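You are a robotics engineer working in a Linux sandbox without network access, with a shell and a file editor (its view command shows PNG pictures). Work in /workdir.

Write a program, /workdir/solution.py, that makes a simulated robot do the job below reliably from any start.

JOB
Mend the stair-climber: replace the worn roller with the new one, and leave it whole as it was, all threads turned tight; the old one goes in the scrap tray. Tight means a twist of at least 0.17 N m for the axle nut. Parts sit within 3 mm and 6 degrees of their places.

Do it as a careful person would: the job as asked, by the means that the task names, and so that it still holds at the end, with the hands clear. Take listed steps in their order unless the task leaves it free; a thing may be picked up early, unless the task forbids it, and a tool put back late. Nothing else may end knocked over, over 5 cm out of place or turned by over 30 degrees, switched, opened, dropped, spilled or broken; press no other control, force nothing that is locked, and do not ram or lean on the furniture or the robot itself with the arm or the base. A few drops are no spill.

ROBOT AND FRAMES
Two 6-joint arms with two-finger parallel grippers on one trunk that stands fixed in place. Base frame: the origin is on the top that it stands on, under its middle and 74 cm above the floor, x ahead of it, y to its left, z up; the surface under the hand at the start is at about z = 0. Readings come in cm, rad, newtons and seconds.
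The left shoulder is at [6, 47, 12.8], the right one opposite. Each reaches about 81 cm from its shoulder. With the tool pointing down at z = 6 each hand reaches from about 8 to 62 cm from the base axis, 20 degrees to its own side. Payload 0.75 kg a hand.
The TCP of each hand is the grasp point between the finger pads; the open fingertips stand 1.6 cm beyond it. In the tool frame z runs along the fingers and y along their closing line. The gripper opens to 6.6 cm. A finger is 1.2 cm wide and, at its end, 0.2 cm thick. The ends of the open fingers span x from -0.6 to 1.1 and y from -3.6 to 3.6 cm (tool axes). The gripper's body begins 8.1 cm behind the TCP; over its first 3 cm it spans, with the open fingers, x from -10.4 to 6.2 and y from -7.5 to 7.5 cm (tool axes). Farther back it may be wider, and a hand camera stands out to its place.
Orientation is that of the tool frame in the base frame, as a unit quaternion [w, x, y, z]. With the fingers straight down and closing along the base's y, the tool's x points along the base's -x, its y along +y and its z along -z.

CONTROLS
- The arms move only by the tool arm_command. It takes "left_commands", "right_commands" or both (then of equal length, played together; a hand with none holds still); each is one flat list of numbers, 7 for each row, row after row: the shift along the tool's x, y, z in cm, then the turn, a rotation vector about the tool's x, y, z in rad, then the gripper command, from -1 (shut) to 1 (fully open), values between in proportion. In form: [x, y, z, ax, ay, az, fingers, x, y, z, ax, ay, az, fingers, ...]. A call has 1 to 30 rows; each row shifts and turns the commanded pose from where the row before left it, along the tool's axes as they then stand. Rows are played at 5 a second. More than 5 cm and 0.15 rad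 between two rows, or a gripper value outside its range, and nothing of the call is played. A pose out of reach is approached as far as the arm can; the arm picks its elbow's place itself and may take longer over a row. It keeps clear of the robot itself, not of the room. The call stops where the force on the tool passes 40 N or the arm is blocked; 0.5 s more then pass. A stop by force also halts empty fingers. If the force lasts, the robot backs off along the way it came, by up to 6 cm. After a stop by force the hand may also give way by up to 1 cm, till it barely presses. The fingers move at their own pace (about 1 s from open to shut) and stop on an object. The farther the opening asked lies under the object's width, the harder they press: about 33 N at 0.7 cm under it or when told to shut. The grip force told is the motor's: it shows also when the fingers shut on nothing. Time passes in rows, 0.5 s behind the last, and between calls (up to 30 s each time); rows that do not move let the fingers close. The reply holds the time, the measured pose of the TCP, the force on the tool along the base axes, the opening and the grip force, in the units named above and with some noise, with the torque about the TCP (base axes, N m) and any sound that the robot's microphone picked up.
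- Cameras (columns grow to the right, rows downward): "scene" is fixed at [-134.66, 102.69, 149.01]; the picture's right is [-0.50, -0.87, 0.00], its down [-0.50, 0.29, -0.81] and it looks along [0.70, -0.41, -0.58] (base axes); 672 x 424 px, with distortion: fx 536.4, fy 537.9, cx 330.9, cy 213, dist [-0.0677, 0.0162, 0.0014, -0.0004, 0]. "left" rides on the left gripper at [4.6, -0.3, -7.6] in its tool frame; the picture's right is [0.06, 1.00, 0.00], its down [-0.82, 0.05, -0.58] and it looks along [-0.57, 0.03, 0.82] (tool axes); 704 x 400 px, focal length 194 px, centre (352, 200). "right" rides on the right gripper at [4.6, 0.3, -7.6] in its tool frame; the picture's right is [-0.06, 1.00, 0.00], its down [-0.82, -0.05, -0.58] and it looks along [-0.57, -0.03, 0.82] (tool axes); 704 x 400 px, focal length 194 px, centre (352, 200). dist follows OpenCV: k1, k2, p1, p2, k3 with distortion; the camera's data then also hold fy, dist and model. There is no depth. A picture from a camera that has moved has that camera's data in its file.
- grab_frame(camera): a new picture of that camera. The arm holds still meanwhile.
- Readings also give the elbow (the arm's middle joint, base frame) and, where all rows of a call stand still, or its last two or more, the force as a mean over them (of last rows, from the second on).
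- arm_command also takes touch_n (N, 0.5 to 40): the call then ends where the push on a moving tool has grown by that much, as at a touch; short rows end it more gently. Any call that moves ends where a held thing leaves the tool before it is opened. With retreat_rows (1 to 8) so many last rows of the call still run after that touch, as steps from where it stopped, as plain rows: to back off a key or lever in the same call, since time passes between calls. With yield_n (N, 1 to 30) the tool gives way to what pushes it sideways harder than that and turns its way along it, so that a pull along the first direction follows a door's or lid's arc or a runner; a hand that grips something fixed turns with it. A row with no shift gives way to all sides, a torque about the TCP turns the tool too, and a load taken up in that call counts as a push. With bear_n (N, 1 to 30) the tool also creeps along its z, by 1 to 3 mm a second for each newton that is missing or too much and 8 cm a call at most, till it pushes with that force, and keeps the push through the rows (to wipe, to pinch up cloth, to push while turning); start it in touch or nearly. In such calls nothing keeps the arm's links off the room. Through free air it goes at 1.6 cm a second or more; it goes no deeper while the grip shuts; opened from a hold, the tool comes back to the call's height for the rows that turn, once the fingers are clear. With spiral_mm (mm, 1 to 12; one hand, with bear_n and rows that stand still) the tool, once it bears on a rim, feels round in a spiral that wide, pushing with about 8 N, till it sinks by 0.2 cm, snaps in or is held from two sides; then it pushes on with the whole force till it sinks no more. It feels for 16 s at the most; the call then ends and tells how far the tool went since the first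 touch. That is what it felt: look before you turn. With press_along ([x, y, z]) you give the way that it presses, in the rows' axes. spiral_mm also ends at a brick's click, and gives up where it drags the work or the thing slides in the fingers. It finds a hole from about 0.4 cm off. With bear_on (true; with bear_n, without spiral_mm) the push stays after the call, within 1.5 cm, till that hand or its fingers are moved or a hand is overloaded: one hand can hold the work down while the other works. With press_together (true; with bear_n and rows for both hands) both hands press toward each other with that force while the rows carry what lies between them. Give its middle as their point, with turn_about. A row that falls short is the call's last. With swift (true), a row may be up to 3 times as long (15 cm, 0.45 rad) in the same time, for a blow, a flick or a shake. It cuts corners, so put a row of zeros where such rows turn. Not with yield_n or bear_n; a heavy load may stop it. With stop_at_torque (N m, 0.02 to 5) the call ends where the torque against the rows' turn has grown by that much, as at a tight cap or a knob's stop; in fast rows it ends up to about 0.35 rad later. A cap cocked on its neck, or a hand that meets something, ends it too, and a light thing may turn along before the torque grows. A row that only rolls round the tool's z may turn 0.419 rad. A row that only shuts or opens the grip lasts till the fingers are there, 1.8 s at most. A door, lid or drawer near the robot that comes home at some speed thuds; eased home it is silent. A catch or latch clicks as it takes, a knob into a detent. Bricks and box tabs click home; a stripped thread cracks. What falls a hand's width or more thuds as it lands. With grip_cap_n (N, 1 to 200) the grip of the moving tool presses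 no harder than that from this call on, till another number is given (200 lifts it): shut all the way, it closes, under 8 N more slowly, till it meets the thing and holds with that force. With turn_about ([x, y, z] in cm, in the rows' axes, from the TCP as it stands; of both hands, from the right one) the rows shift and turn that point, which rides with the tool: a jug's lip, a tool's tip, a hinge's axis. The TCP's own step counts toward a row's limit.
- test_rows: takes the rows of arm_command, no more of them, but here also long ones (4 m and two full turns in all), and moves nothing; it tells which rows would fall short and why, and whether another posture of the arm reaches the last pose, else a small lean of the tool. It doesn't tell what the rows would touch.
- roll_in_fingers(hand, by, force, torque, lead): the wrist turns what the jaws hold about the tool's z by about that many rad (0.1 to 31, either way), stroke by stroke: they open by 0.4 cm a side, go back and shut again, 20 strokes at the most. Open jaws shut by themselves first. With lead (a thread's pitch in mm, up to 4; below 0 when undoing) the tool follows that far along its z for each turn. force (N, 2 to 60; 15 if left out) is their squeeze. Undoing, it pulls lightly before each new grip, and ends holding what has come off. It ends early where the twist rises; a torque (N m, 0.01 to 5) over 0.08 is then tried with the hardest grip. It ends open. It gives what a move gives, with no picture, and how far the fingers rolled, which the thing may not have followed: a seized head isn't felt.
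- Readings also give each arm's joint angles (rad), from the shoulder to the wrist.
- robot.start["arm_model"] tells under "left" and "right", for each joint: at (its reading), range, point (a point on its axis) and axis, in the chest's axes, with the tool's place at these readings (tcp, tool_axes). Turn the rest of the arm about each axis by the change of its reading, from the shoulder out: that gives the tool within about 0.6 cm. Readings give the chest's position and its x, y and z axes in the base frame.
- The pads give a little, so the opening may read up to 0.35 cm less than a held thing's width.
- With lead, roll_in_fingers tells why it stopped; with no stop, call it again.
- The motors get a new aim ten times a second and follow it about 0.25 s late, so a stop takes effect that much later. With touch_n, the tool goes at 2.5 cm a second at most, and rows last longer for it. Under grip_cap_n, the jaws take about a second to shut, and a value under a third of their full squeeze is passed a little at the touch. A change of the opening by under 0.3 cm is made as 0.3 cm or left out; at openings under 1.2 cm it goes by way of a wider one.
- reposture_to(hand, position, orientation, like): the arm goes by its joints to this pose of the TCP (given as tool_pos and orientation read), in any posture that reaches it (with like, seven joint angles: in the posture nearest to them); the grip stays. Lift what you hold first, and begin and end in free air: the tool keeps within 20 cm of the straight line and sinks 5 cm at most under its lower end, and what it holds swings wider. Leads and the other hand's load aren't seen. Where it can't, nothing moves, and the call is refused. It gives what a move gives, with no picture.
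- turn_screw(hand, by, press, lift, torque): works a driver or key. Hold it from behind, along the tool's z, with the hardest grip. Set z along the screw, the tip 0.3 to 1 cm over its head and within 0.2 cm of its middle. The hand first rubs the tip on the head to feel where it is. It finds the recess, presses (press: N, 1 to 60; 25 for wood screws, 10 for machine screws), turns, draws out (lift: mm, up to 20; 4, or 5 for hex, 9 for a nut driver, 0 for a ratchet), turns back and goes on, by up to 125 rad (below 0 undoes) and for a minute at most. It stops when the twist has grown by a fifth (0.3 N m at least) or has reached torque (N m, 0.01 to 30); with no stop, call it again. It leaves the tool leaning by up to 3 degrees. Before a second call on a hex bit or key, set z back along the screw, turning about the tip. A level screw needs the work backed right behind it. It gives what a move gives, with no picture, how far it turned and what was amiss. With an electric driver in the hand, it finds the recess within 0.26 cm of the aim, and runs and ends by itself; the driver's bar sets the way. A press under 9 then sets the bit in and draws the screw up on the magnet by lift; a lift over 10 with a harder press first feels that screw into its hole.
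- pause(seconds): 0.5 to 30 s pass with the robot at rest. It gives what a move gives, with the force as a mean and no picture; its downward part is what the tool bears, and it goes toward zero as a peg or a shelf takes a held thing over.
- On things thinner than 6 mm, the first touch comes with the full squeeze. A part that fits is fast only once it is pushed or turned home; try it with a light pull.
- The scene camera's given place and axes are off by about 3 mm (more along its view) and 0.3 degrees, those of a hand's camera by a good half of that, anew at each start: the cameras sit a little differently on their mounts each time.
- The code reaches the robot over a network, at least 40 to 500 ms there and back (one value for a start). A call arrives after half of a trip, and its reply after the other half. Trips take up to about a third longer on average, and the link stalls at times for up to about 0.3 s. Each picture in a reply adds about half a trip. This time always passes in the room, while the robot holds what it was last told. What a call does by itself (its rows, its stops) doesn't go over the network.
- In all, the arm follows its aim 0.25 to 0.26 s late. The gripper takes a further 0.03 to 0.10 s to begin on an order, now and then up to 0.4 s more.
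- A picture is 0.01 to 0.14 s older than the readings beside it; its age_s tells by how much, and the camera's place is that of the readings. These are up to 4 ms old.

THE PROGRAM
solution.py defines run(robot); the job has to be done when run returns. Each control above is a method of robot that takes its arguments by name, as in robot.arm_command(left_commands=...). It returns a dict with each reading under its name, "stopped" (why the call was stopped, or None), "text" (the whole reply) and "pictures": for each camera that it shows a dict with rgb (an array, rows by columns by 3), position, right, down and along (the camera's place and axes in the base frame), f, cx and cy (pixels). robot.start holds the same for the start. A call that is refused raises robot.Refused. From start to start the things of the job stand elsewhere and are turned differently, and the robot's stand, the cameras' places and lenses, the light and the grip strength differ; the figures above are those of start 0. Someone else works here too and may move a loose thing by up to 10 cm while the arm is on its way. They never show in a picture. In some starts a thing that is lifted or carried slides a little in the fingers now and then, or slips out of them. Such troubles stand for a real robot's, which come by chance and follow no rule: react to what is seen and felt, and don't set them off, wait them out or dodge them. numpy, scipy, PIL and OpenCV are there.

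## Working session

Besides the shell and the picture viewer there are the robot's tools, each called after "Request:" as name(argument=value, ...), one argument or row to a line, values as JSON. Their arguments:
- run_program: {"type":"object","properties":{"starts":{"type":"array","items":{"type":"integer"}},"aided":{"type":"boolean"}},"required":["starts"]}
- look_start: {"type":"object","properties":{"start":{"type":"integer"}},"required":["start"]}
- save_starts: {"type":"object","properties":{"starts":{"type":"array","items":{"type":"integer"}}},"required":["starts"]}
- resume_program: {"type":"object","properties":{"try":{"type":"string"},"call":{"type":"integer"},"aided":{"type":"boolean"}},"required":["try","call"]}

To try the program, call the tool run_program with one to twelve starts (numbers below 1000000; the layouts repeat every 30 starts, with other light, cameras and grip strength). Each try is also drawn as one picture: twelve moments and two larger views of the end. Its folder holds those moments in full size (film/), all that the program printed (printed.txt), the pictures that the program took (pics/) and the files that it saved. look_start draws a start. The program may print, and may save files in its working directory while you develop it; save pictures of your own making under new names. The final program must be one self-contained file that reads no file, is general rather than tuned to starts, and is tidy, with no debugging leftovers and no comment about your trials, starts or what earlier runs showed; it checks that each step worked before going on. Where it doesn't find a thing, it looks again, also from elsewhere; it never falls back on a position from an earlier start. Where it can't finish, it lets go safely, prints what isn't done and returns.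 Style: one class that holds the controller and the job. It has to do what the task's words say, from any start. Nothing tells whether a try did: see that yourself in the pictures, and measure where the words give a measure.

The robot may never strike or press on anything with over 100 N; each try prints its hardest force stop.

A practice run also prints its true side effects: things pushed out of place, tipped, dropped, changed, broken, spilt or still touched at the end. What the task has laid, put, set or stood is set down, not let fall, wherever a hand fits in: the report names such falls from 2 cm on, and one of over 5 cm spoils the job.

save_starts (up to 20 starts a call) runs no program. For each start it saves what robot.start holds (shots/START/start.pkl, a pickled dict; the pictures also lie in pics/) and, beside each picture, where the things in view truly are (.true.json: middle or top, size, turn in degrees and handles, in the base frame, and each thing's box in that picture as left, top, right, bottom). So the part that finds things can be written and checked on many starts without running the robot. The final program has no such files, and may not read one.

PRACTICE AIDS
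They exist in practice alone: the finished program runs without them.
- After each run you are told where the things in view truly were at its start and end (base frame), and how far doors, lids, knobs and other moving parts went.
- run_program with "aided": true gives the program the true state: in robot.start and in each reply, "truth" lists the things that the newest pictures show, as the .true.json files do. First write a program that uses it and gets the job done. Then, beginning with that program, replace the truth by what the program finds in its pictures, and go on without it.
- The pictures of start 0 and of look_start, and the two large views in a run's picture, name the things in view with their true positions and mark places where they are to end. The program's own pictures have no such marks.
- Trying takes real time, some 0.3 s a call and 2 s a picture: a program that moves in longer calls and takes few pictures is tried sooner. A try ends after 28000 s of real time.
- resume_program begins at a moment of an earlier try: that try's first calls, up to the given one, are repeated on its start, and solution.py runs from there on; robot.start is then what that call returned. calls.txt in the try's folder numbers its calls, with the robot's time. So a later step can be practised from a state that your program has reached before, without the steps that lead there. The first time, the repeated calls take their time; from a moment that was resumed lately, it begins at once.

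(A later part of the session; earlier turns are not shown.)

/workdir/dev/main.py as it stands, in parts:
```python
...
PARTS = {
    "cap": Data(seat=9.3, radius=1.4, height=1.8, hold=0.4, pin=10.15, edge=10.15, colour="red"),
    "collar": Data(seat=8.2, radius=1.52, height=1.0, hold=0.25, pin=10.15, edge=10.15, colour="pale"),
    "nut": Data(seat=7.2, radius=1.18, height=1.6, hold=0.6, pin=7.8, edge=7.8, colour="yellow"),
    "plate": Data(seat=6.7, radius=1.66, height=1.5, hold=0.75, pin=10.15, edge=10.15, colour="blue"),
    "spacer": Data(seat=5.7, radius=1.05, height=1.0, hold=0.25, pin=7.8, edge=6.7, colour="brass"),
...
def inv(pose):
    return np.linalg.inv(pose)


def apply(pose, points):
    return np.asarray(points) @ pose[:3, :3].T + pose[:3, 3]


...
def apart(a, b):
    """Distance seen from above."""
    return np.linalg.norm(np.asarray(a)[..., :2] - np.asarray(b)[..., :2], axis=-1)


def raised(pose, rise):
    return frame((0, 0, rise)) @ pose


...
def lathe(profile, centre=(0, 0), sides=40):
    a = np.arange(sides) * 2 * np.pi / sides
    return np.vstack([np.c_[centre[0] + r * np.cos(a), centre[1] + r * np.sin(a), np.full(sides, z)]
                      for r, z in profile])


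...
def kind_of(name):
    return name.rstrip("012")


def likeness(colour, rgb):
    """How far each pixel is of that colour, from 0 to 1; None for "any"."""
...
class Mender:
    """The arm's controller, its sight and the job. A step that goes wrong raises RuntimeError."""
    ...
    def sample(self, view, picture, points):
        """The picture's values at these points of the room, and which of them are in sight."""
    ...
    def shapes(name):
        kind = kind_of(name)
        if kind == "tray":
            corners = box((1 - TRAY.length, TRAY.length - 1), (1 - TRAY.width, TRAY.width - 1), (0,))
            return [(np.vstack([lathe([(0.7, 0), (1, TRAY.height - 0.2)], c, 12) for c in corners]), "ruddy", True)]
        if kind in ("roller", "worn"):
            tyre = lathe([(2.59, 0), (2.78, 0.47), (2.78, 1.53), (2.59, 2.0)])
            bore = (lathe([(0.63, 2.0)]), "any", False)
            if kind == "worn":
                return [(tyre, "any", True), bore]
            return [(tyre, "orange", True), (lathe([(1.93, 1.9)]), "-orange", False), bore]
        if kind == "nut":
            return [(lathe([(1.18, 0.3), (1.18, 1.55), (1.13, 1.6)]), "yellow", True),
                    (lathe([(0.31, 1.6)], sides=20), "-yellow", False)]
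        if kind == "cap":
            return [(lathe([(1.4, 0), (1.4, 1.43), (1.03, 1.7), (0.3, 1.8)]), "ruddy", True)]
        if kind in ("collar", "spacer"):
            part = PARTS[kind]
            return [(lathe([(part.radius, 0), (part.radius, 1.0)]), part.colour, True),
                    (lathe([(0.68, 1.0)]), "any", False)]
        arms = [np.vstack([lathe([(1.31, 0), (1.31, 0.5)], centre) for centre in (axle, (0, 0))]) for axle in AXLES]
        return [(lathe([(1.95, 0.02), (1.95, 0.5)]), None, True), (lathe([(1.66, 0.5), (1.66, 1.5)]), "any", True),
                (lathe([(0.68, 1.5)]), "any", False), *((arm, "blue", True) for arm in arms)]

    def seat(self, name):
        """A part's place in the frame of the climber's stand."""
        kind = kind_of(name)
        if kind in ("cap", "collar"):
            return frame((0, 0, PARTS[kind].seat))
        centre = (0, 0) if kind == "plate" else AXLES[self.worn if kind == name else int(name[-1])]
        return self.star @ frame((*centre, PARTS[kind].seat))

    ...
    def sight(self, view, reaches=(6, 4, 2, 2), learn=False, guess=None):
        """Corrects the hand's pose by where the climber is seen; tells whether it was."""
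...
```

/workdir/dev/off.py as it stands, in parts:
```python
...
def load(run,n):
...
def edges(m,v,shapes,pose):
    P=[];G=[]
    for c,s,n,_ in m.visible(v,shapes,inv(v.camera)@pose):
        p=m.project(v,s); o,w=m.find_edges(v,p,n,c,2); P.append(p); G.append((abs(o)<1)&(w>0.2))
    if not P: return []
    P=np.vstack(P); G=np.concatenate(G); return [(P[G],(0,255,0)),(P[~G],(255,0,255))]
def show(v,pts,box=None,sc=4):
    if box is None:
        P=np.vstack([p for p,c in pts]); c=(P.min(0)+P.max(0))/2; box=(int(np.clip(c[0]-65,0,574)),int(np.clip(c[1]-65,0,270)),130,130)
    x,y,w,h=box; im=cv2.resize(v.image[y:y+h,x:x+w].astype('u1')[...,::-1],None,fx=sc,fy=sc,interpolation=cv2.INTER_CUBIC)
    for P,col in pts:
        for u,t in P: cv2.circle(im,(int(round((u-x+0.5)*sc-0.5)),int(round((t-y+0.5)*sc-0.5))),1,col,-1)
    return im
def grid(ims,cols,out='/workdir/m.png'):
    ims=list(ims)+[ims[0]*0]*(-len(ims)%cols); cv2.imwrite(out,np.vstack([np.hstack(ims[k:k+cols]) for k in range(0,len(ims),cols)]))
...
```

```bash
cd /workdir; sed -n 960,1453p dev/main.py
```

```text
                views = [view, self.snap()]
                if self.find_climber(views[-1]):
                    break
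        else:
            raise RuntimeError("the climber is not to be seen")
        hub = self.site[:3, 3]
        near = [(hub + (0, 0, SAFE), 2.2), (hub + (0, -6, SAFE), 1.3), (hub + (0, 0, SAFE), 0.35)]
        for point, yaw in near + [LOOKOUTS[k] for k in (3, 1, 4, 2)]:
            self.travel(downward(point, yaw))
            views.append(self.snap())
            self.sight(views[-1], (10, 7, 4, 2, 2), learn=True)
        if len(self.sightings) < 4:
            raise RuntimeError("the climber was not seen well enough")
        for view in views:
            view.camera = self.modelled(view.q, self.errors)[0] @ self.mount
        self.map_table(views)
        if not self.find_tray(views):
            self.locate_tray()
        self.raise_walls()
        found = [pose for view in views[::-1] for pose in self.search(view, "roller")]
        if found:
            self.loose["roller"] = max(found, key=lambda a: sum(apart(a[:3, 3], b[:3, 3]) < 1.5 for b in found))
        else:
            self.locate("roller")
        self.bare |= apart(TABLE, self.loose["roller"][:3, 3]) < 4.5
        self.raise_walls()
        self.plate_place = self.choose_place("plate")[0]

    def locate_tray(self):
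        views = []
        for point, yaw in (LOOKOUTS[3], ((13, 4, 19), 1.4), ((20, 2, 19), 2.2), *LOOKOUTS[:3]):
            self.travel(downward(point, yaw))
            views.append(self.snap())
            if self.held:
                self.look_in_hand(views[-1])
            if self.find_tray(views):
                return
        raise RuntimeError("the tray is not to be seen")

    # ------------------------------------------------------------------ handling

    @staticmethod
    def grasp(name, pose, yaw):
        """The tool's pose for holding a part that is at this pose."""
        forward = 0 if kind_of(name) == "nut" else 0.1
        return downward(pose[:3, 3] + (0, 0, PARTS[kind_of(name)].hold + TIP), yaw) @ frame((-forward, 0, 0))

    def straddle(self, name, pose, yaw, find):
        """Brings the open fingers down around a part; find looks at it and tells its pose."""
        part = PARTS[kind_of(name)]
        self.jaws(2 * part.radius + 1.5)
        self.travel(raised(self.grasp(name, pose, yaw), max(part.height, 1.6) + 0.8))
        pose = find(pose, True)
        self.glide(self.grasp(name, pose, yaw))
        pose = find(pose, False)
        self.settle(self.grasp(name, pose, yaw), 0.08 if kind_of(name) == "nut" else 0.15)
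        if np.linalg.norm(gap(self.grasp(name, pose, yaw), self.tool_pose())[:3]) > 0.4:
            raise RuntimeError(f"the fingers did not get around the {name}")
        return pose

    def grip(self, name, pose):
        self.jaws(0)
        if name != "plate":
            pose = frame(pose[:3, 3], (0, 0, yaw_of(self.tool_pose())))
        self.held = Data(name=name, pose=inv(self.tool_pose()) @ pose)
        self.held.pose[1, 3] = 0
        if not self.gripping():
            self.let_go()
            raise RuntimeError(f"the fingers missed the {name}")

    def let_go(self):
        self.relax()
        self.jaws(2 * PARTS[kind_of(self.held.name)].radius + 1.2)
        self.held = None

    def seat_yaw(self, name):
        """The hand's yaw for a part on the climber: beside the shaft the fingers close across the star's arm."""
        point = (self.site @ self.seat(name))[:3, 3] + (0, 0, 2)
        if name in ("cap", "collar", "plate"):
            return self.choose_yaw(point, 5, self.walls)[0]
        inward = np.arctan2(*(self.site[:3, 3] - point)[1::-1])
        return min((inward, inward + np.pi), key=lambda yaw: abs(wrap(yaw - self.bearing(point))))

    def height_over_seat(self):
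        return (inv(self.site @ self.seat(self.held.name)) @ self.tool_pose() @ self.held.pose)[2, 3]

    def unmount(self, name, height=0.0):
        """Takes a part off the climber, where it sits at this height over its seat."""
        def find(_, learn):
            self.look(learn)
            return raised(self.site @ self.seat(name), height)

        part, seat = PARTS[kind_of(name)], self.site @ self.seat(name)
        if kind_of(name) == "nut":
            height = 0.15
            low, high = self.stroke_range(self.grasp(name, seat, 0)[:3, 3])
            yaw = self.bearing(seat[:3, 3]) - np.clip(0, low, high)
            self.unscrew(name, self.straddle(name, raised(seat, height), yaw, find), low, high)
        else:
            self.grip(name, self.straddle(name, raised(seat, height), self.seat_yaw(name), find))
        if name == "cap":
            self.pull_cap()
        self.mounted.discard(name)
        self.loose[name] = frame(seat[:3, 3] * (1, 1, 0), (0, 0, yaw_of(seat)))
        self.rise(part.pin + part.hold + TIP + 1.5, pace=0.6)
        self.look()

    def pull_cap(self):
        start, height = self.command.copy(), self.tool_pose()[2, 3]
        for force in range(4, 36, 3):
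            self.play([start - self.push(force)])
            if self.tool_pose()[2, 3] > height + 0.25:
                self.cap_is_fast = False
                return
        self.let_go()
        raise RuntimeError("the cap does not come off")

    def stroke(self, start, end, **options):
        """Takes a new grip on the nut and turns it from one angle of the wrist to another."""
        self.jaws(3.4)
        self.roll(start)
        self.jaws(0)
        if abs(self.width() - 2.3) > 0.3:
            raise RuntimeError("the fingers missed the nut")
        self.roll(end, **options)

    def unscrew(self, name, seat, low, high):
        """Undoes a nut so that it comes free in the middle of a stroke, and lifts it a little."""
        sweep = high - low
        count = int(np.ceil(THREAD / sweep - 0.5))
        for _ in range(count):
            self.stroke(high, high - (THREAD - sweep / 2) / count)
            if apply(inv(seat) @ self.tool_pose(), (0, 0, TIP))[2] < 0.3:
                self.jaws(3.4)
                self.lift(0.25)
                self.relax()
        self.mounted.discard(name)
        for _ in range(6):
            self.stroke(high, low)
            self.grip(name, raised(seat, 0.45))
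            self.lift(0.5)
            self.look()
            if self.height_over_seat() > 0.8:
                return
            self.touch_down(0.8)
            self.let_go()
        raise RuntimeError("the nut does not come off")

    def pick(self, name):
        """Takes a part from the table."""
        def find(pose, _):
            fit = self.fit_loose(self.snap(), name, pose)
            if fit.share < 0.55:
                raise RuntimeError(f"the {name} is not where it was seen")
            self.loose[name] = fit.pose
            return fit.pose

        part, pose = PARTS[kind_of(name)], self.loose[name]
        wish = self.seat_yaw(name) + yaw_of(pose) - yaw_of(self.site) if name == "plate" else None
        yaw, room = self.choose_yaw(self.grasp(name, pose, 0)[:3, 3], min(2 * part.radius + 1.5, OPEN),
                                    self.obstacles(but=name), wish)
        if room < 0.1:
            raise RuntimeError(f"there is no room to take the {name}")
        self.grip(name, self.straddle(name, pose, yaw, find))
        self.rise(7, pace=1.0)
        self.look_in_hand(self.snap())

    def holding(self, pose, yaw):
        """The tool's pose that holds the part at this pose; a round part is turned to suit the hand's yaw."""
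        if yaw is not None:
            pose = frame(pose[:3, 3], (0, 0, yaw_of(downward((0, 0, 0), yaw) @ self.held.pose)))
        return pose @ inv(self.held.pose)

    def park(self):
        """Sets the held part down on the table."""
        name = self.held.name
        part = PARTS[kind_of(name)]
        for _ in range(4):
            point, yaw = self.choose_place(name)
            self.travel(self.holding(frame(point + (0, 0, 5)), yaw))
            view = self.snap()
            self.look_in_hand(view)
            alike, seen = self.sample(view, np.maximum(likeness("wood", view.image), view.image.min(-1) > 200), TABLE)
            taken = ndimage.binary_opening(seen & (alike < 0.5), disc(1))
            taken &= apart(TABLE, point) < (6.5 if name == "plate" else part.radius + 1)
            if taken.sum() < 6:
                break
            self.bare &= ~ndimage.binary_dilation(taken, disc(2))
        self.glide(self.holding(frame(point + (0, 0, 0.45)), yaw))
        if not self.touch_down(1.8):
            raise RuntimeError("the table was not felt")
        pose = self.tool_pose() @ self.held.pose
        self.loose[name] = frame(pose[:3, 3], (0, 0, yaw_of(pose)))
        self.let_go()
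        self.rise(part.height + TIP + 2.5, pace=1.0)
        fit = self.fit_loose(self.snap(), name, self.loose[name])
        if fit.share < 0.55:
            raise RuntimeError(f"the {name} does not stand where it was put")
        self.loose[name] = fit.pose

    def tray_poses(self):
        """Poses over the tray and in it for the held roller. The hand leans outward as far as reach demands."""
        obstacles, choices = self.obstacles(but="worn"), []
        places = apply(self.tray, box(np.linspace(-4.6, 4.6, 9), (-1.5, 0, 1.5), (0,)))
        tyre = apply(self.held.pose, self.shapes("worn")[0][0])
        for lean in np.radians([0, 10, 20, 28, 35, 40, 45]):
            for place in places:
                goal = downward(place, self.bearing(place)) @ frame(turn=(0, -lean, 0))
                goal[:3, 3] += place - apply(goal, tyre).mean(0)
                goal = raised(goal, TRAY.floor - apply(goal, tyre)[:, 2].min())
                back = downward(place, self.bearing(place))[:3, 0] * lean
                poses = [frame(back * share + (0, 0, rise)) @ goal
                         for share, rise in ((8, SAFE - goal[2, 3]), (2, 4.5), (0, 0))]
                room = min(self.room(pose, 6.2, obstacles) for pose in poses)
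                if room > 0.6 and all(self.reaches(pose) for pose in poses):
                    choices.append((min(room, 1.5) - 1.2 * lean - 0.02 * apart(place, self.tray[:3, 3]), poses))
            if choices and max(choice[0] for choice in choices) > 1.3 - 1.2 * lean:
                break
        if not choices:
            raise RuntimeError("the tray is out of reach")
        return max(choices, key=lambda choice: choice[0])[1]

    def scrap(self):
        """Lays the held roller in the tray."""
        for _ in range(4):
            high, over, goal = self.tray_poses()
            self.travel(high)
            self.move(over, rest=2)
            view = self.snap()
            self.look_in_hand(view)
            fit = self.fit_tray(view, self.tray)
            moved = apart(fit.pose[:3, 3], self.tray[:3, 3])
            if fit.share > 0.45 and moved < 1:
                break
            self.move(high)
            self.locate_tray()
        else:
            raise RuntimeError("the tray is not where it was seen")
        self.glide(frame((*gap(fit.pose, self.tray)[:2], 0.6)) @ goal)
        self.touch_down(1.5)
        self.loose["worn"] = frame((*(self.tool_pose() @ self.held.pose)[:2, 3], TRAY.floor))
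        self.relax()
        self.jaws(6.2)
        self.held = None
        self.move(over, high, pace=1.5)
        self.jaws(OPEN)
        if not any(self.on_tray(pose[:3, 3], -1.5) for pose in self.search(self.snap(), "worn")):
            raise RuntimeError("the worn roller is not seen in the tray")

    def over_seat(self, height, yaw):
        """The tool's pose that holds the part level at this height over its seat."""
        name = self.held.name
        return self.holding(raised(self.site @ self.seat(name), height), None if name == "plate" else yaw)

    def line_up(self, yaw):
        """Brings the held part over its pin and down to just above the edge that it has to pass."""
        part = PARTS[kind_of(self.held.name)]
        self.travel(self.over_seat(part.pin - part.seat + 1.3, yaw))
        self.look(learn=True)
        for edge in sorted({part.pin, part.edge}, reverse=True):
            self.glide(self.over_seat(edge - part.seat + 0.3, yaw))
            for _ in range(3):
                self.look()
                goal = self.over_seat(self.height_over_seat(), yaw)
                if np.hypot(*self.offset(goal)[0][:2]) < (0.08 if edge == part.edge else 0.2):
                    break
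                self.settle(goal, 0.05)

    def feel_around(self, radius):
        """Circles with the wrist while the part bears on an edge; tells whether it dropped in."""
        centre, height = self.command.copy(), self.tool_pose()[2, 3]
        jacobian = self.offset(self.tool_pose())[1]
        for half in (0, np.pi):
            commands = []
            for a in half + np.arange(1, 7) * np.pi / 6:
                step = np.zeros(6)
                step[3:] = (radius * np.sin(a) / jacobian[1, 3], radius * np.cos(a) / jacobian[0, 4],
                            0.12 * radius * np.sin(3 * a))
                commands.append(centre + step)
            self.play(commands, rest=0)
            if self.tool_pose()[2, 3] < height - 0.2:
                break
        self.play([centre])
        self.way[3:] = 0
        return self.tool_pose()[2, 3] < height - 0.15

    def sink(self, yaw, depth):
        """Slides the held part down its pin to this height over the seat; tells whether it got there."""
        radius = 0.15
        for _ in range(30):
            height = self.height_over_seat()
            if height < depth + 0.12:
                return True
            if self.heave(-0.5) > -0.15:
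                if height < depth + 0.3:
                    return True
                radius += 0.1
                if radius > 0.8:
                    return False
                if not self.feel_around(radius):
                    continue
            radius = 0.15
            if self.height_over_seat() > depth + 0.8 and self.tool_pose()[2, 2] > -np.cos(0.015):
                self.move(self.over_seat(self.height_over_seat() - 0.4, yaw), pace=0.4, rest=0, free=False)
        return False

    def slide_on(self, name):
        """Slides the held part onto its pin and lets go of it."""
        yaw = self.seat_yaw(name)
        self.line_up(yaw)
        if not self.sink(yaw, 0.3 if name == "cap" else 0):
            raise RuntimeError(f"the {name} does not go on")
        if name == "cap":
            self.press(25)
        else:
            self.touch_down(0.4)
        self.let_go()

    def press(self, most):
        """Presses on the cap harder and harder, till it snaps home or the force reads this much."""
        start, floor = self.command.copy(), self.tool_pose()[2, 3] - 0.5
        for force in np.arange(2, 26, 2.0):
            if self.cap_is_fast or self.reading[self.hand + "_wrist_force"][2] > most or self.tool_pose()[2, 3] < floor:
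                break
            self.play([start + self.push(force)])
        self.relax()

    def press_home(self):
        """Presses on the cap's top with the fingertips, which bear more than a grip on its sides."""
        top = self.site[:3, 3] + (0, 0, PARTS["cap"].seat + PARTS["cap"].height + TIP)
        goal = downward(top, self.seat_yaw("cap")) @ frame((-0.23, 0, 0))
        self.travel(raised(goal, 2.5))
        self.look()
        self.jaws(0.4)
        self.glide(raised(goal, 0.6))
        self.settle(goal, 0.1)
        if self.touch_down(1.0):
            self.press(34)
        self.rise(SAFE + 1)
        self.jaws(OPEN)
        if not self.cap_is_fast:
            raise RuntimeError("the cap does not snap home")

    def twist(self):
        return self.reading[self.hand + "_torque"][2]

    def screw_on(self, name):
        """Sets the held nut on its stud and turns it till it is tight."""
        point = self.over_seat(0.6, 0)[:3, 3]
        low, high = self.stroke_range(point)
        self.line_up(self.bearing(point) - low)
        if not self.touch_down(0.8):
            raise RuntimeError("the stud was not felt")
        self.roll(high)
        self.look()
        miss = inv(self.site @ self.seat(name)) @ self.tool_pose() @ self.held.pose
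        if np.hypot(*miss[:2, 3]) > 0.2:
            self.roll(low)
            raise RuntimeError("the nut did not catch")
        self.let_go()
        excess = self.tool_pose()[2, 3] - TIP - PARTS["nut"].seat - 0.9
        if excess > 0.2:
            self.glide(raised(self.tool_pose(), -excess))
            self.relax()
        turned, free = high - low, [0.03]
        while turned < THREAD - 4:
            sweep = min(high - low, THREAD - 3.9 - turned)
            self.stroke(low, low + sweep, stop_at_torque=0.2)
            if self.reading["stopped"]:
                break
            free.append(self.twist())
            turned += sweep
        snug = None
        while turned < THREAD + 25:
            if self.command[5] > high - 0.25:
                self.stroke(low, low + 0.1)
            step = 0.25 if snug is None else 0.08
            self.roll(self.command[5] + step)
            turned += step
            twist = self.twist() - np.median(free)
            if twist < 0.1:
                snug = None
                free.append(self.twist())
            elif snug is None:
                snug = turned
            if twist > TWIST or (snug and turned > snug + 0.7 and twist > 0.2):
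                self.relax()
                self.jaws(3.6)
                if turned < THREAD - 12:
                    raise RuntimeError("the nut is cocked")
                return
        raise RuntimeError("the nut does not get tight")

    # ----------------------------------------------------------------------- job

    def take_off(self, name, again):
        if not self.held:
            height = self.on_pin(name) if again else 0.0
            if height is not None:
                self.unmount(name, height)
            else:
                self.locate(name)
                if self.on_tray(self.loose[name][:3, 3], 0) == (name == "worn"):
                    return
                self.pick(name)
        if name == "worn":
            self.scrap()
        else:
            self.park()

    def put_on(self, name, again):
        if not self.held:
            fastened = name in self.mounted or kind_of(name) != "nut"
            height = self.on_pin(name) if again else None
            if height is None:
                if again:
                    self.locate(name)
                self.pick(name)
            elif height > 0.42 or not fastened:
                self.unmount(name, height)
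        if self.held:
            if kind_of(name) == "nut":
                self.screw_on(name)
            else:
                self.slide_on(name)
            self.mounted.add(name)
            self.rise(max(PARTS[kind_of(name)].seat + 5.5, 11), pace=1.0)
            if not self.is_seated(self.look(), name):
                raise RuntimeError(f"the {name} is not in its place")
        if name == "cap" and not self.cap_is_fast:
            self.press_home()
        self.loose.pop(name, None)

    def square_up(self, _):
        """Turns the star back to where it stood: the nuts' twist drags it to the end of its play."""
        def find(*_):
            self.look()
            return self.site @ self.seat("plate")

        self.straddle("plate", self.site @ self.seat("plate"), self.seat_yaw("plate"), find)
        self.jaws(0)
        for _ in range(5):
            self.look()
            if abs(yaw_of(self.star)) < 0.009:
                break
            self.roll(self.command[5] + 0.8 * yaw_of(self.star))
        self.relax()
        self.jaws(4.5)
        self.rise(13, pace=1.0)

    def recover(self):
        """Gets the hand clear after a trouble."""
        if self.held and not self.gripping():
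            name, self.held = self.held.name, None
            self.loose[name] = frame((*self.tool_pose()[:2, 3], 0), (0, 0, yaw_of(self.loose.get(name, self.site))))
        if not self.held and self.opening == 0:
            self.relax()
            self.jaws(self.width() + 1.2)
        self.rise(pace=1.0)

    def persist(self, task, step):
        """Tries a step till it works; tells whether it did."""
        for attempt in range(6):
            try:
                if attempt:
                    self.recover()
                step(attempt > 0)
                return True
            except (RuntimeError, self.robot.Refused) as trouble:
                print(f"{task}: {trouble}")
        return False

    def withdraw(self, again):
        """Sets down what the hand still holds and draws it back."""
        if self.held and not again:
            self.park()
        elif self.held:
            self.touch_down(SAFE)
            self.let_go()
        self.travel(downward(*LOOKOUTS[1]))

    def mend(self):
        steps = [("find the things", self.survey)]
        steps += [(f"take off the {name}", partial(self.take_off, name)) for name in TAKE_OFF]
        steps += [(f"put on the {name}", partial(self.put_on, name)) for name in PUT_ON]
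        steps.insert(-2, ("square up the star", self.square_up))
        while steps and self.persist(*steps[0]):
            steps.pop(0)
        self.persist("draw back", self.withdraw)
        print("Not done: " + ", ".join(task for task, _ in steps) if steps else "The stair-climber is mended.")


def run(robot):
    Mender(robot).mend()
```

```bash
cd /workdir; cat dev/wrap.py; cat dev/drop.py; cat dev/mkdrop.py; cat dev/off.py; ls dev runs
```

```text
# ======================= development harness (not part of the final program)
import pickle as _pk, time as _time, os as _os, traceback as _tb, sys as _sys
np.set_printoptions(suppress=True, linewidth=200, precision=2)
rad = np.radians
class _Rec:
    def __init__(s, robot):
        s._r = robot; s.start = robot.start; s.Refused = robot.Refused; s.n = 0; s.log = open('log.txt', 'w'); s.raw = open('raw.txt', 'w'); s.truth = robot.start.get('truth'); s.t0 = _time.time(); s.m = None; s.clock = robot.start['clock']
    def say(s, *a): print(f'[{s.n}]', *a, file=s.log, flush=True)
    def __getattr__(s, name):
        def call(**kw):
            r = getattr(s._r, name)(**kw); s.n += 1
            if r.get('truth'): s.truth = r['truth']
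            if name not in ('grab_frame',):
                s.clock = r.get('clock', s.clock)
                known = ('clock', 'left', 'right_', 'right joints', 'chest', 'head', 'stops so')
                extra = [l for l in r['text'].split('\n') if not l.startswith(known)]
                if extra or r['stopped'] or name != 'arm_command': s.say('  !', name, {k: v for k, v in kw.items() if 'commands' not in k}, extra)
            return r
        return call
def say(*a): REC.say(*a)
def truth(name): return [(t['centre'], t['yaw'], t['tilt']) for t in (REC.truth or []) if name in t['name'] and 'centre' in t]
def _state(m): return {k: v for k, v in vars(m).items() if k not in ('robot', 'reading')}
def _line(m):
    p = m.tool_pose(); r = m.reading; h = m.hand; s = p if m.site is None else inv(m.site) @ p
    t = f"tip {apply(s, (0, 0, TIP))} ax {np.degrees(s[:2, 2]).round(1)} j6 {m.q[5]:.2f} lag {np.round((m.command - m.q) * 1e3).astype(int)} F {r[h + '_wrist_force']} Tz {r[h + '_torque'][2]} w {r[h + '_width']}"
    if m.held:
        q = inv(m.site @ m.seat(m.held.name)) @ p @ m.held.pose
        if np.hypot(*q[:2, 3]) < 2: t += f" PART {(q[:3, 3] * 10).round(1)} {np.degrees(q[:2, 2]).round(1)}" + (f" yaw {np.degrees(yaw_of(q)):.1f}" if m.held.name == 'plate' else '')
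    return t
def _short(x):
    if isinstance(x, np.ndarray): return str(x[:3, 3]) if x.shape == (4, 4) else str(x) if x.size < 7 else '..'
    if isinstance(x, (float, np.floating)): return f'{x:.2f}'
    if isinstance(x, (list, tuple)): return '(' + ','.join(_short(v) for v in x[:4]) + ')'
    if isinstance(x, (str, int, bool, np.bool_)) or x is None: return str(x)
    return '_'
def harness(robot):
    global REC
    REC = _Rec(robot); _os.makedirs('v', exist_ok=True)
    snap0, send0, fit0 = Mender.snap, Mender.send, Mender.fit
    def snap(self):
        v = snap0(self); d = dict(vars(v)); d['image'] = None; d['mask'] = None
        cv2.imwrite(f'v/{REC.n:04d}.png', v.image.astype('u1')[..., ::-1])
        st = _state(self); st.pop('sightings'); st.pop('walls'); st.pop('mast'); st['bare'] = None if self.bare is None else np.packbits(self.bare)
        _pk.dump(dict(view=d, state=st, truth=REC.truth), open(f'v/{REC.n:04d}.pkl', 'wb'))
        return v
    def send(self, rows, **o):
        try: return send0(self, rows, **o)
        finally:
            f = _sys._getframe(1); names = []
            while f and len(names) < 4:
                if f.f_code.co_name not in ('play', 'traced'): names.append(f.f_code.co_name)
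                f = f.f_back
            print(f'[{REC.n}] {REC.clock}', '<'.join(names[:3]), _line(self), file=REC.raw, flush=True)
    def fit(self, view, shapes, prior, *a, **k):
        f = fit0(self, view, shapes, prior, *a, **k); who = _sys._getframe(1).f_code.co_name
        if _sys._getframe(2).f_code.co_name != 'search' and who not in ('find_climber',):
            g = gap(f.pose, prior); print(f'[{REC.n}]    fit {who} {f.share:.2f} {f.count} d {(g[:3] * 10).round(1)} {np.degrees(g[3:]).round(1)}', file=REC.raw, flush=True)
        return f
    Mender.snap, Mender.send, Mender.fit = snap, send, fit
    def trace(name, state):
        f0 = getattr(Mender, name)
        def traced(self, *a, **k):
            try: r = f0(self, *a, **k)
            except Exception as e:
                say('  X', name, _short(a), repr(e)[:150]); raise
            if name == 'look_in_hand': say('  held', self.held.name, (self.held.pose[:3, 3] * 10).round(1), np.degrees(self.held.pose[:2, 2]).round(1))
            else: say(name, _short(a), '->', _short(r), _line(self) if state else '')
            if name in ('survey', 'take_off', 'put_on'): save_state(self, name + (a[0] if name != 'survey' else ''))
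            return r
        setattr(Mender, name, traced)
    for name in TRACE.split():
        if hasattr(Mender, name.rstrip('*')): trace(name.rstrip('*'), name.endswith('*'))
    return REC
TRACE = '''survey take_off put_on find_climber find_tray locate locate_tray choose_place stroke_range straddle* grip* unscrew* pull_cap* look_in_hand
 scrap on_pin tray_poses line_up* feel_around* sink* press* press_home* screw_on* is_seated touch_down* recover square_up*'''
def save_state(m, tag):
    _pk.dump((REC.n, _state(m)), open(f'state_{tag}.pkl', 'wb')); say('STATE', tag, 'real', round(_time.time() - REC.t0), 'clock', m.reading['clock'])
def load_state(robot, path):
    m = Mender(robot) if 'arm_model' in robot.start and 'left' in robot.start.get('pictures', {}) else Mender.__new__(Mender)
    n, d = _pk.load(open(path, 'rb')); vars(m).update(d); m.robot = robot; m.reading = robot.start; REC.n = n
    return m
_run0 = run
def run(robot):
    try: _run0(harness(robot))
    except Exception as e:
        say(_tb.format_exc()); print('ENDED', repr(e)[:200])


# ======================= forced drops (test only)
_play0, _grip0 = Mender.play, Mender.grip
_D = Data(armed=None, done=set(), plan=None)
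def _variant(robot):
    p = np.array(robot.start['right_tool_pos'] + robot.start['left_tool_pos'])
    return min(VARIANTS, key=lambda v: np.linalg.norm(p - v[0]))[1]
def _grip(self, name, pose):
    _grip0(self, name, pose)
    phase = 'off' if pose[2, 3] > 2.5 else 'on'
    key = (phase, name)
    _D.armed = (key, self.tool_pose()[:3, 3].copy(), _D.plan[key]) if key in _D.plan and key not in _D.done else None
def _play(self, commands=(), rest=1):
    if _D.armed and self.held and len(commands):
        key, at, (kind, size) = _D.armed
        for k, c in enumerate(commands):
            p = self.tool_pose(c)[:3, 3]
            if (p[2] - at[2] if kind == 'lift' else apart(p, at)) > size:
                _D.armed = None; _D.done.add(key)
                _play0(self, commands[:k + 1], 0)
                self.opening = min(self.width() + 0.7, OPEN); _play0(self, rest=3); self.opening = 0; _play0(self, rest=3)
                self.snap(); say('DROP', key, kind, size, self.tool_pose()[:3, 3])
                self.command, self.way = self.q + self.bias, np.zeros(6)
                raise RuntimeError('forced drop')
    return _play0(self, commands, rest)
Mender.play, Mender.grip = _play, _grip
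_run1 = run
def run(robot):
    v = _variant(robot); _D.plan = v['plan']
    if v.get('short'): PUT_ON[:] = []; Mender.square_up = lambda s, a: None
    _run1(robot)
import pickle,sys
def build(V):
    out=[]
    for s,v in V.items():
        st=pickle.load(open(f'/workdir/shots/{s%30}/start.pkl','rb')); out.append((list(st['right_tool_pos'])+list(st['left_tool_pos']),v))
    src=''.join(open('/workdir/dev/'+f).read() for f in ('main.py','wrap.py','drop.py'))
    open('/workdir/solution.py','w').write(src+'\nVARIANTS = '+repr(out)+'\n')
    for o in out: print(o[0])
OFF=["cap", "collar", "nut0", "nut1", "nut2", "plate", "spacer", "worn"]
ON=["roller", "spacer", "plate", "nut0", "nut1", "nut2", "collar", "cap"]
import sys,pickle,glob,numpy as np,cv2
sys.path.insert(0,'/workdir/dev')
from main import *
np.set_printoptions(suppress=True,linewidth=200,precision=2)
def state(run,tag):
    m=Mender.__new__(Mender); vars(m).update(pickle.load(open(f'/workdir/runs/{run}/state_{tag}.pkl','rb'))[1]); return m
def load(run,n):
    d=pickle.load(open(f'/workdir/runs/{run}/v/{n:04d}.pkl','rb')); v=Data(**d['view'])
    v.image=cv2.imread(f'/workdir/runs/{run}/v/{n:04d}.png')[...,::-1].astype('f4').copy()
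    m=Mender.__new__(Mender)
    if 'state' in d:
        vars(m).update(d['state']); m.sightings=[]
        if m.bare is not None: m.bare=np.unpackbits(m.bare)[:TABLE[...,0].size].reshape(TABLE.shape[:2])>0
    else: m.mount=d['mount']; m.site=d['site']; m.mounted=d['mounted']; m.worn=d['worn']; m.star=np.eye(4); m.held=None; m.loose={}
    m.mask_fingers(v); return m,v,d
def edges(m,v,shapes,pose):
    P=[];G=[]
    for c,s,n,_ in m.visible(v,shapes,inv(v.camera)@pose):
        p=m.project(v,s); o,w=m.find_edges(v,p,n,c,2); P.append(p); G.append((abs(o)<1)&(w>0.2))
    if not P: return []
    P=np.vstack(P); G=np.concatenate(G); return [(P[G],(0,255,0)),(P[~G],(255,0,255))]
def show(v,pts,box=None,sc=4):
    if box is None:
        P=np.vstack([p for p,c in pts]); c=(P.min(0)+P.max(0))/2; box=(int(np.clip(c[0]-65,0,574)),int(np.clip(c[1]-65,0,270)),130,130)
    x,y,w,h=box; im=cv2.resize(v.image[y:y+h,x:x+w].astype('u1')[...,::-1],None,fx=sc,fy=sc,interpolation=cv2.INTER_CUBIC)
    for P,col in pts:
        for u,t in P: cv2.circle(im,(int(round((u-x+0.5)*sc-0.5)),int(round((t-y+0.5)*sc-0.5))),1,col,-1)
    return im
def grid(ims,cols,out='/workdir/m.png'):
    ims=list(ims)+[ims[0]*0]*(-len(ims)%cols); cv2.imwrite(out,np.vstack([np.hstack(ims[k:k+cols]) for k in range(0,len(ims),cols)]))
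def topview(m,marks=(),sc=3):
    im=np.where(m.bare[...,None],np.array([120,170,200]),np.array([60,60,60])).astype('u1')[::-1,::-1]; im=cv2.resize(im,None,fx=sc,fy=sc,interpolation=0)
    def px(p): return int((41.75-p[1])*2*sc),int((51.75-p[0])*2*sc)
    for p in m.obstacles(): cv2.circle(im,px(p),1,(0,0,255) if p[2]>12 else (255,100,0),-1)
    for p,r,yaw in marks:
        cv2.circle(im,px(p),int(r*2*sc),(0,160,0),2)
        if yaw is not None: cv2.line(im,px(p),px(np.array(p[:2])+4*np.array([np.cos(yaw),np.sin(yaw)])),(0,0,0),1)
    return im
dev:
__pycache__
base.py
cases_collar.pkl
cases_spacer.pkl
drop.py
e1.py
e2.py
e3.py
e4.py
e5.py
e6.py
e7.py
e8.py
e9.py
ex.py
exp1.py
fitstat.py
geo.py
kin.py
layouts.pkl
main.py
main_v1.py
main_v2.py
main_v3.py
main_v4.py
main_v5.py
mkdrop.py
mont.py
off.py
plot.py
seatstat.py
t1.pkl
t1.py
t10.py
t11.py
t12.py
t13.py
t14.py
t15.py
t16.py
t17.py
t18.py
t2.py
t3.py
t4.py
t5.py
t6.py
t7.py
t8.py
t9.py
twist.py
vis.py
wrap.py

runs:
003_start0
004_start0
005_start1
005_start15
005_start16
005_start3
006_start1
006_start16
007_start0
008_start0
008_start1
008_start16
009_start0
009_start16
010_start0
010_start1
010_start16
011_start0
012_start0
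013_start0
014_start0
015_start0
016_start0
016_start1
016_start10
016_start11
016_start2
016_start3
016_start4
016_start5
016_start6
016_start7
016_start8
016_start9
017_start0
017_start10
017_start16
017_start28
018_start0
018_start1
018_start16
018_start9
019_start0
019_start1
019_start16
019_start3
019_start8
019_start9
020_start3
021_start12
021_start13
021_start14
021_start17
021_start18
021_start19
021_start20
021_start21
021_start22
021_start23
021_start24
021_start25
022_start10
022_start2
022_start4
022_start5
022_start6
022_start7
```

```bash
cd /workdir/dev; cat t17.py; echo ------; cat t18.py; echo -----; cat seatstat.py; echo ----; cat fitstat.py
```

```text
from off import *
import main,re
name=sys.argv[1]
cases=[]
for d in sorted(glob.glob('/workdir/runs/019_*')+glob.glob('/workdir/runs/02[12]_*')):
    run=d.split('/')[-1]
    for f in sorted(glob.glob(d+'/v/*.pkl')):
        D=pickle.load(open(f,'rb')); st=D['state']; n=int(f[-8:-4]); cam=D['view']['camera']
        if st['held'] is not None:
            if st['held'].name==name: cases.append((run,n,'hand'))
        elif name in st['loose'] and name not in st['mounted'] and apart(st['loose'][name][:3,3],cam[:3,3])<6.5 and cam[2,3]<15: cases.append((run,n,'loose'))
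pickle.dump(cases,open(f'cases_{name}.pkl','wb')); print(len(cases))
------
from off import *
import main
name=sys.argv[1]; cases=pickle.load(open(f'cases_{name}.pkl','rb')); old=main.likeness
def feat(rgb):
    r,g,b=rgb[...,0],rgb[...,1],rgb[...,2]; top=np.maximum(np.maximum(r,g),b)+8; return (r-g)/top,(g-b)/top,top
R={'spacer':{'old':None,'gold':lambda w,g,t: ramp(g,0.28,0.46)*ramp(w,0.5,0.4),'sat':lambda w,g,t: ramp(w+g,0.42,0.85)*ramp(w,0.5,0.4),
  'both':lambda w,g,t: (ramp(w+g,0.45,0.6)+ramp(w+g,0.62,0.8)+ramp(g,0.3,0.45))*0.6*ramp(w,0.5,0.4),'any':lambda w,g,t:None},
  'collar':{'old':None,'new':lambda w,g,t: ramp(abs(w+g),0.36,0.2)*ramp(t,60,110),'wide':lambda w,g,t: 1.3*ramp(abs(w+g),0.42,0.08)*ramp(t,50,100),'any':lambda w,g,t:None}}[name]
res={k:[] for k in R}
for run,n,kind in cases:
    m,v,d=load(run,n)
    for k,f in R.items():
        main.likeness=old if f is None else (lambda c,rgb,f=f: f(*feat(rgb)) if c==PARTS[name].colour else old(c,rgb))
        if kind=='hand': prior=v.camera@inv(m.mount)@m.held.pose; fit=m.fit(v,m.shapes(name),prior,[0.3,0.3,0.1,0.02,0.02,0.05])
        else: prior=m.loose[name]; fit=m.fit_loose(v,name,prior)
        res[k].append((fit.share,*(fit.pose[:3,3]-prior[:3,3])))
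for kind in ('hand','loose'):
    sel=np.array([c[2]==kind for c in cases])
    for k in R:
        a=np.array(res[k])[sel]; o=np.array(res['old'])[sel]; good=o[:,0]>0.6
        print(kind,k,len(a),'low',np.sort(a[:,0])[:14],'med',np.median(a[:,0]).round(2),'dz',(a-o)[good,3].mean().round(3),'dxy max',np.hypot(*(a-o)[good,1:3].T).max().round(2))
-----
import sys,re,glob,collections,numpy as np
D=collections.defaultdict(list); T=collections.defaultdict(list)
for d in sorted(glob.glob(f'runs/{sys.argv[1]}_*')):
    names={}
    for l in open(d+'/log.txt'):
        m=re.match(r'\[(\d+)\] is_seated \(_,(\w+)\)',l)
        if m: names[m[1]]=m[2].rstrip('012')
    last=None
    for l in open(d+'/raw.txt'):
        if 'touch_down<slide_on' in l and 'PART' in l: last=float(re.search(r'PART \[(.*?)\]',l)[1].split()[2])
        m=re.match(r'\[(\d+)\] +fit is_seated (\S+) (\d+) d \[(.*?)\] \[(.*?)\]',l)
        if m and m[1] in names:
            v=[float(x) for x in m[4].split()]; D[names[m[1]]].append((float(m[2]),np.hypot(*v[:2]),v[2]))
            if last is not None: T[names[m[1]]].append(last); last=None
for k,v in D.items():
    v=np.array(v); print(k,len(v),'share',v[:,0].min(),v[:,0].mean().round(2),'xy max',v[:,1].max().round(1),'z',v[:,2].min(),v[:,2].mean().round(1),v[:,2].max(),'felt',T[k][:12])
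----
import sys,re,glob,collections,numpy as np
R=collections.defaultdict(list)
for run in sorted(sum([glob.glob(f'/workdir/runs/{a}*') for a in sys.argv[1:]],[])):
    marks=[(int(a),b) for a,b in re.findall(r'\[(\d+)\] STATE (\w+)',open(run+'/log.txt').read())]
    order=['survey']+['take_off'+n for n in "cap collar nut0 nut1 nut2 plate spacer worn".split()]+['put_on'+n for n in "roller spacer plate nut0 nut1 nut2 collar cap".split()]+['end']
    for n,who,sh,c in re.findall(r'\[(\d+)\]    fit (\w+) ([\d.]+) (\d+)',open(run+'/raw.txt').read()):
        st=order[sum(m<int(n) for m,_ in marks)]; k=re.sub('take_off|put_on|[012]','',st)
        R[who,k if who!='sight' else ''].append((float(sh),run.split('/')[-1].replace('_start',':')+'@'+n))
for k,v in sorted(R.items()):
    v.sort(); print(k,len(v),'med',v[len(v)//2][0],' '.join(f'{a}({b})' for a,b in v[:4] if a<0.72))
```

```bash
cd /workdir/dev; cp main.py main_v6.py; python - <<'E'
import re
s=open('main.py').read()
s=s.replace('''            part = PARTS[kind]
            return [(lathe([(part.radius, 0), (part.radius, 1.0)]), part.colour, True),
                    (lathe([(0.68, 1.0)]), "any", False)]''','''            radius = PARTS[kind].radius
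            return [(lathe([(radius, 0), (radius, 1.0)]), "any", True), (lathe([(0.68, 1.0)]), "any", False)]''')
open('main.py','w').write(s)
E
cat > t19.py <<'E'
from off import *
import re, main_v6
def onpin(m,v,name):
    part=PARTS[name]; seat=m.site@m.seat(name)
    fit=max((m.fit(v,m.shapes(name),raised(seat,h),[0.08,0.08,0.3,0.08,0.08,0.05]) for h in np.arange(0,part.pin-part.seat+0.3,0.4)),key=lambda f:f.share)
    return fit.share,(inv(seat)@fit.pose)[:3,3]
R={}
for d in sorted(glob.glob('/workdir/runs/021_*')):
    run=d.split('/')[-1]
    for f in sorted(glob.glob(d+'/v/*.pkl')):
        D=pickle.load(open(f,'rb')); st=D['state']; n=int(f[-8:-4]); cam=D['view']['camera']
        if st['held'] is not None or st['site'] is None or st['tray'] is None: continue
        if apart(cam[:3,3],st['site'][:3,3])>11 or cam[2,3]<16: continue
        for name,cond in (('spacer',{'roller','worn'}&st['mounted'] and 'plate' not in st['mounted']),('collar','plate' in st['mounted'] and 'cap' not in st['mounted'])):
            if not cond: continue
            there=name in st['mounted']
            if len(R.get((name,there,'new'),[]))>=24: continue
            m,v,_=load(run,n); m.mounted=m.mounted-{name}
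            if not m.sight(v): continue
            for tag,sh in (('new',Mender.shapes),('old',main_v6.Mender.shapes)):
                m.shapes=sh
                s,miss=onpin(m,v,name); seat=m.site@m.seat(name); fit=m.fit(v,sh(name),seat,[0.2,0.2,0.3,0.03,0.03,0.03])
                R.setdefault((name,there,tag),[]).append((s,miss[2],fit.share,np.linalg.norm((inv(seat)@fit.pose)[:3,3])))
                del m.shapes
for k,a in sorted(R.items()):
    a=np.array(a); print(k,len(a),'onpin',a[:,0].min().round(2),a[:,0].max().round(2),'z',a[:,1].min().round(2),a[:,1].max().round(2),'seated',a[:,2].min().round(2),a[:,2].max().round(2),a[:,3].min().round(2),a[:,3].max().round(2))
E
time python t19.py
```

```text
('collar', False, 'new') 24 onpin 0.34 1.0 z -0.58 1.08 seated 0.32 1.0 0.15 0.58
('collar', False, 'old') 24 onpin 0.16 0.85 z -0.59 0.72 seated 0.13 0.79 0.09 0.53
('collar', True, 'new') 24 onpin 0.89 0.94 z -0.03 0.13 seated 0.87 0.93 0.03 0.14
('collar', True, 'old') 24 onpin 0.8 0.91 z -0.03 0.19 seated 0.8 0.92 0.03 0.14
('spacer', False, 'new') 23 onpin 0.35 0.75 z -0.3 1.98 seated 0.3 0.57 0.06 0.34
('spacer', False, 'old') 23 onpin 0.18 0.35 z -0.24 2.03 seated 0.16 0.31 0.03 0.39
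('spacer', True, 'new') 24 onpin 0.73 0.98 z -0.14 0.24 seated 0.7 0.94 0.04 0.19
('spacer', True, 'old') 24 onpin 0.7 0.92 z -0.16 0.22 seated 0.69 0.86 0.03 0.23
real	0m12.601s
user	0m12.613s
sys	0m0.092s
```

```bash
cd /workdir/dev; cat > t20.py <<'E'
from off import *
def tint(m,v,name,pose):
    part=PARTS[kind_of(name)]
    a,seen=m.sample(v,likeness(part.colour,v.image),apply(pose,lathe([(0.8*part.radius,part.height)])))
    return a[seen].mean() if seen.any() else -1
def onpin(m,v,name):
    part=PARTS[name]; seat=m.site@m.seat(name)
    fit=max((m.fit(v,m.shapes(name),raised(seat,h),[0.08,0.08,0.3,0.08,0.08,0.05]) for h in np.arange(0,part.pin-part.seat+0.3,0.4)),key=lambda f:f.share)
    return fit,(inv(seat)@fit.pose)[:3,3]
R={}; ims=[]
for d in sorted(glob.glob('/workdir/runs/021_*')+glob.glob('/workdir/runs/019_*')):
    run=d.split('/')[-1]
    for f in sorted(glob.glob(d+'/v/*.pkl')):
        D=pickle.load(open(f,'rb')); st=D['state']; n=int(f[-8:-4]); cam=D['view']['camera']
        if st['held'] is not None or st['site'] is None or st['tray'] is None: continue
        if apart(cam[:3,3],st['site'][:3,3])>11 or cam[2,3]<17: continue
        for name,cond in (('spacer',{'roller','worn'}&st['mounted'] and 'plate' not in st['mounted']),('collar','plate' in st['mounted'] and 'cap' not in st['mounted'])):
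            if not cond: continue
            there=name in st['mounted']
            m,v,_=load(run,n); m.mounted=m.mounted-{name}
            if not m.sight(v): continue
            fit,miss=onpin(m,v,name); seat=m.site@m.seat(name); f2=m.fit(v,m.shapes(name),seat,[0.2,0.2,0.3,0.03,0.03,0.03])
            R.setdefault((name,there),[]).append((fit.share,miss[2],tint(m,v,name,fit.pose),f2.share,tint(m,v,name,f2.pose),run,n))
for k,l in sorted(R.items()):
    a=np.array([x[:5] for x in l]); print(k,len(a))
    for j,t in ((2,'tint onpin'),(4,'tint seat')):
        o=np.argsort(a[:,j]*(1 if k[1] else -1))[:8]; print('  ',t,' '.join(f'{a[i,j]:.2f}/{a[i,0 if j==2 else 3]:.2f}({l[i][5][-2:]}@{l[i][6]})' for i in o))
E
time python t20.py
```

```text
('collar', False) 224
   tint onpin 1.00/0.88(16@904) 1.00/0.93(16@910) 1.00/0.82(t9@709) 1.00/0.74(18@742) 1.00/0.86(23@644) 1.00/0.98(16@900) 1.00/0.54(18@103) 0.99/0.92(t1@910)
   tint seat 1.00/0.88(16@904) 1.00/0.95(16@910) 1.00/0.81(t9@709) 1.00/0.73(18@742) 1.00/0.86(23@644) 1.00/0.98(16@900) 0.99/0.45(t9@83) 0.99/0.90(t1@910)
('collar', True) 74
   tint onpin 0.71/0.88(t9@61) 0.75/0.93(t9@754) 0.77/0.90(t9@55) 0.83/0.88(16@61) 0.84/0.90(16@816) 0.85/0.90(16@860) 0.91/0.89(t1@61) 0.91/0.93(16@803)
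   tint seat 0.72/0.86(t9@61) 0.76/0.91(t9@754) 0.77/0.90(t9@55) 0.84/0.87(16@61) 0.85/0.84(16@860) 0.85/0.81(16@816) 0.91/0.85(t1@61) 0.91/0.94(16@803)
('spacer', False) 18
   tint onpin 0.01/0.54(t9@397) 0.01/0.51(t0@395) 0.00/0.40(16@413) 0.00/0.64(t1@393) 0.00/0.49(t3@414) 0.00/0.59(t8@436) 0.00/0.59(12@396) 0.00/0.44(13@412)
   tint seat 0.01/0.45(t0@395) 0.00/0.51(t9@397) 0.00/0.36(16@413) 0.00/0.59(t1@393) 0.00/0.48(t3@414) 0.00/0.59(t8@436) 0.00/0.43(12@396) 0.00/0.42(13@412)
('spacer', True) 35
   tint onpin 0.84/0.89(12@432) 0.85/0.83(19@436) 0.89/0.89(20@439) 0.92/0.94(25@440) 0.93/0.82(12@301) 0.94/0.90(14@453) 0.94/0.86(13@305) 0.95/0.97(22@447)
   tint seat 0.57/0.61(t9@435) 0.84/0.88(12@432) 0.85/0.83(19@436) 0.88/0.58(t1@447) 0.89/0.88(20@439) 0.92/0.87(14@453) 0.93/0.94(25@440) 0.95/0.91(22@447)
real	0m31.096s
user	0m30.740s
sys	0m0.184s
```

```bash
cd /workdir/dev; cat > t21.py <<'E'
from off import *
ims=[]
for run,n in (('021_start18',742),('021_start23',644),('019_start9',709),('021_start18',103),('019_start9',83),('019_start16',904)):
    m,v,d=load(run,n); m.mounted=m.mounted-{'collar'}; m.sight(v); seat=m.site@m.seat('collar'); f=m.fit(v,m.shapes('collar'),seat,[0.2,0.2,0.3,0.03,0.03,0.03])
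    print(run,n,sorted(m.mounted),f.share,f.count,(inv(seat)@f.pose)[:3,3],v.camera[:3,3])
    ims.append(show(v,edges(m,v,m.shapes('collar'),f.pose),sc=3))
grid(ims,3)
E
python t21.py
```

```text
021_start18 742 ['nut0', 'nut1', 'nut2', 'plate', 'roller', 'spacer'] 0.7286821705426356 94 [ 0.2  -0.04 -0.27] [ 27.67 -12.42  20.58]
021_start23 644 ['nut0', 'nut1', 'plate', 'roller', 'spacer'] 0.8636363636363636 19 [ 0.07  0.09 -0.12] [22.21  3.24 19.26]
019_start9 709 ['nut0', 'nut1', 'nut2', 'plate', 'roller', 'spacer'] 0.8134328358208955 109 [ 0.05 -0.05 -0.15] [22.63 -6.27 20.21]
021_start18 103 ['nut0', 'nut1', 'nut2', 'plate', 'spacer', 'worn'] 0.6403508771929824 73 [ 0.05 -0.09 -0.45] [ 28.49 -14.22  20.07]
019_start9 83 ['nut0', 'nut1', 'nut2', 'plate', 'spacer', 'worn'] 0.45454545454545453 55 [ 0.08 -0.11  0.16] [25.09 -9.42 19.6 ]
019_start16 904 ['nut0', 'nut1', 'nut2', 'plate', 'roller', 'spacer'] 0.8823529411764706 45 [ 0.13 -0.04  0.1 ] [ 19.84 -18.96  33.38]
```

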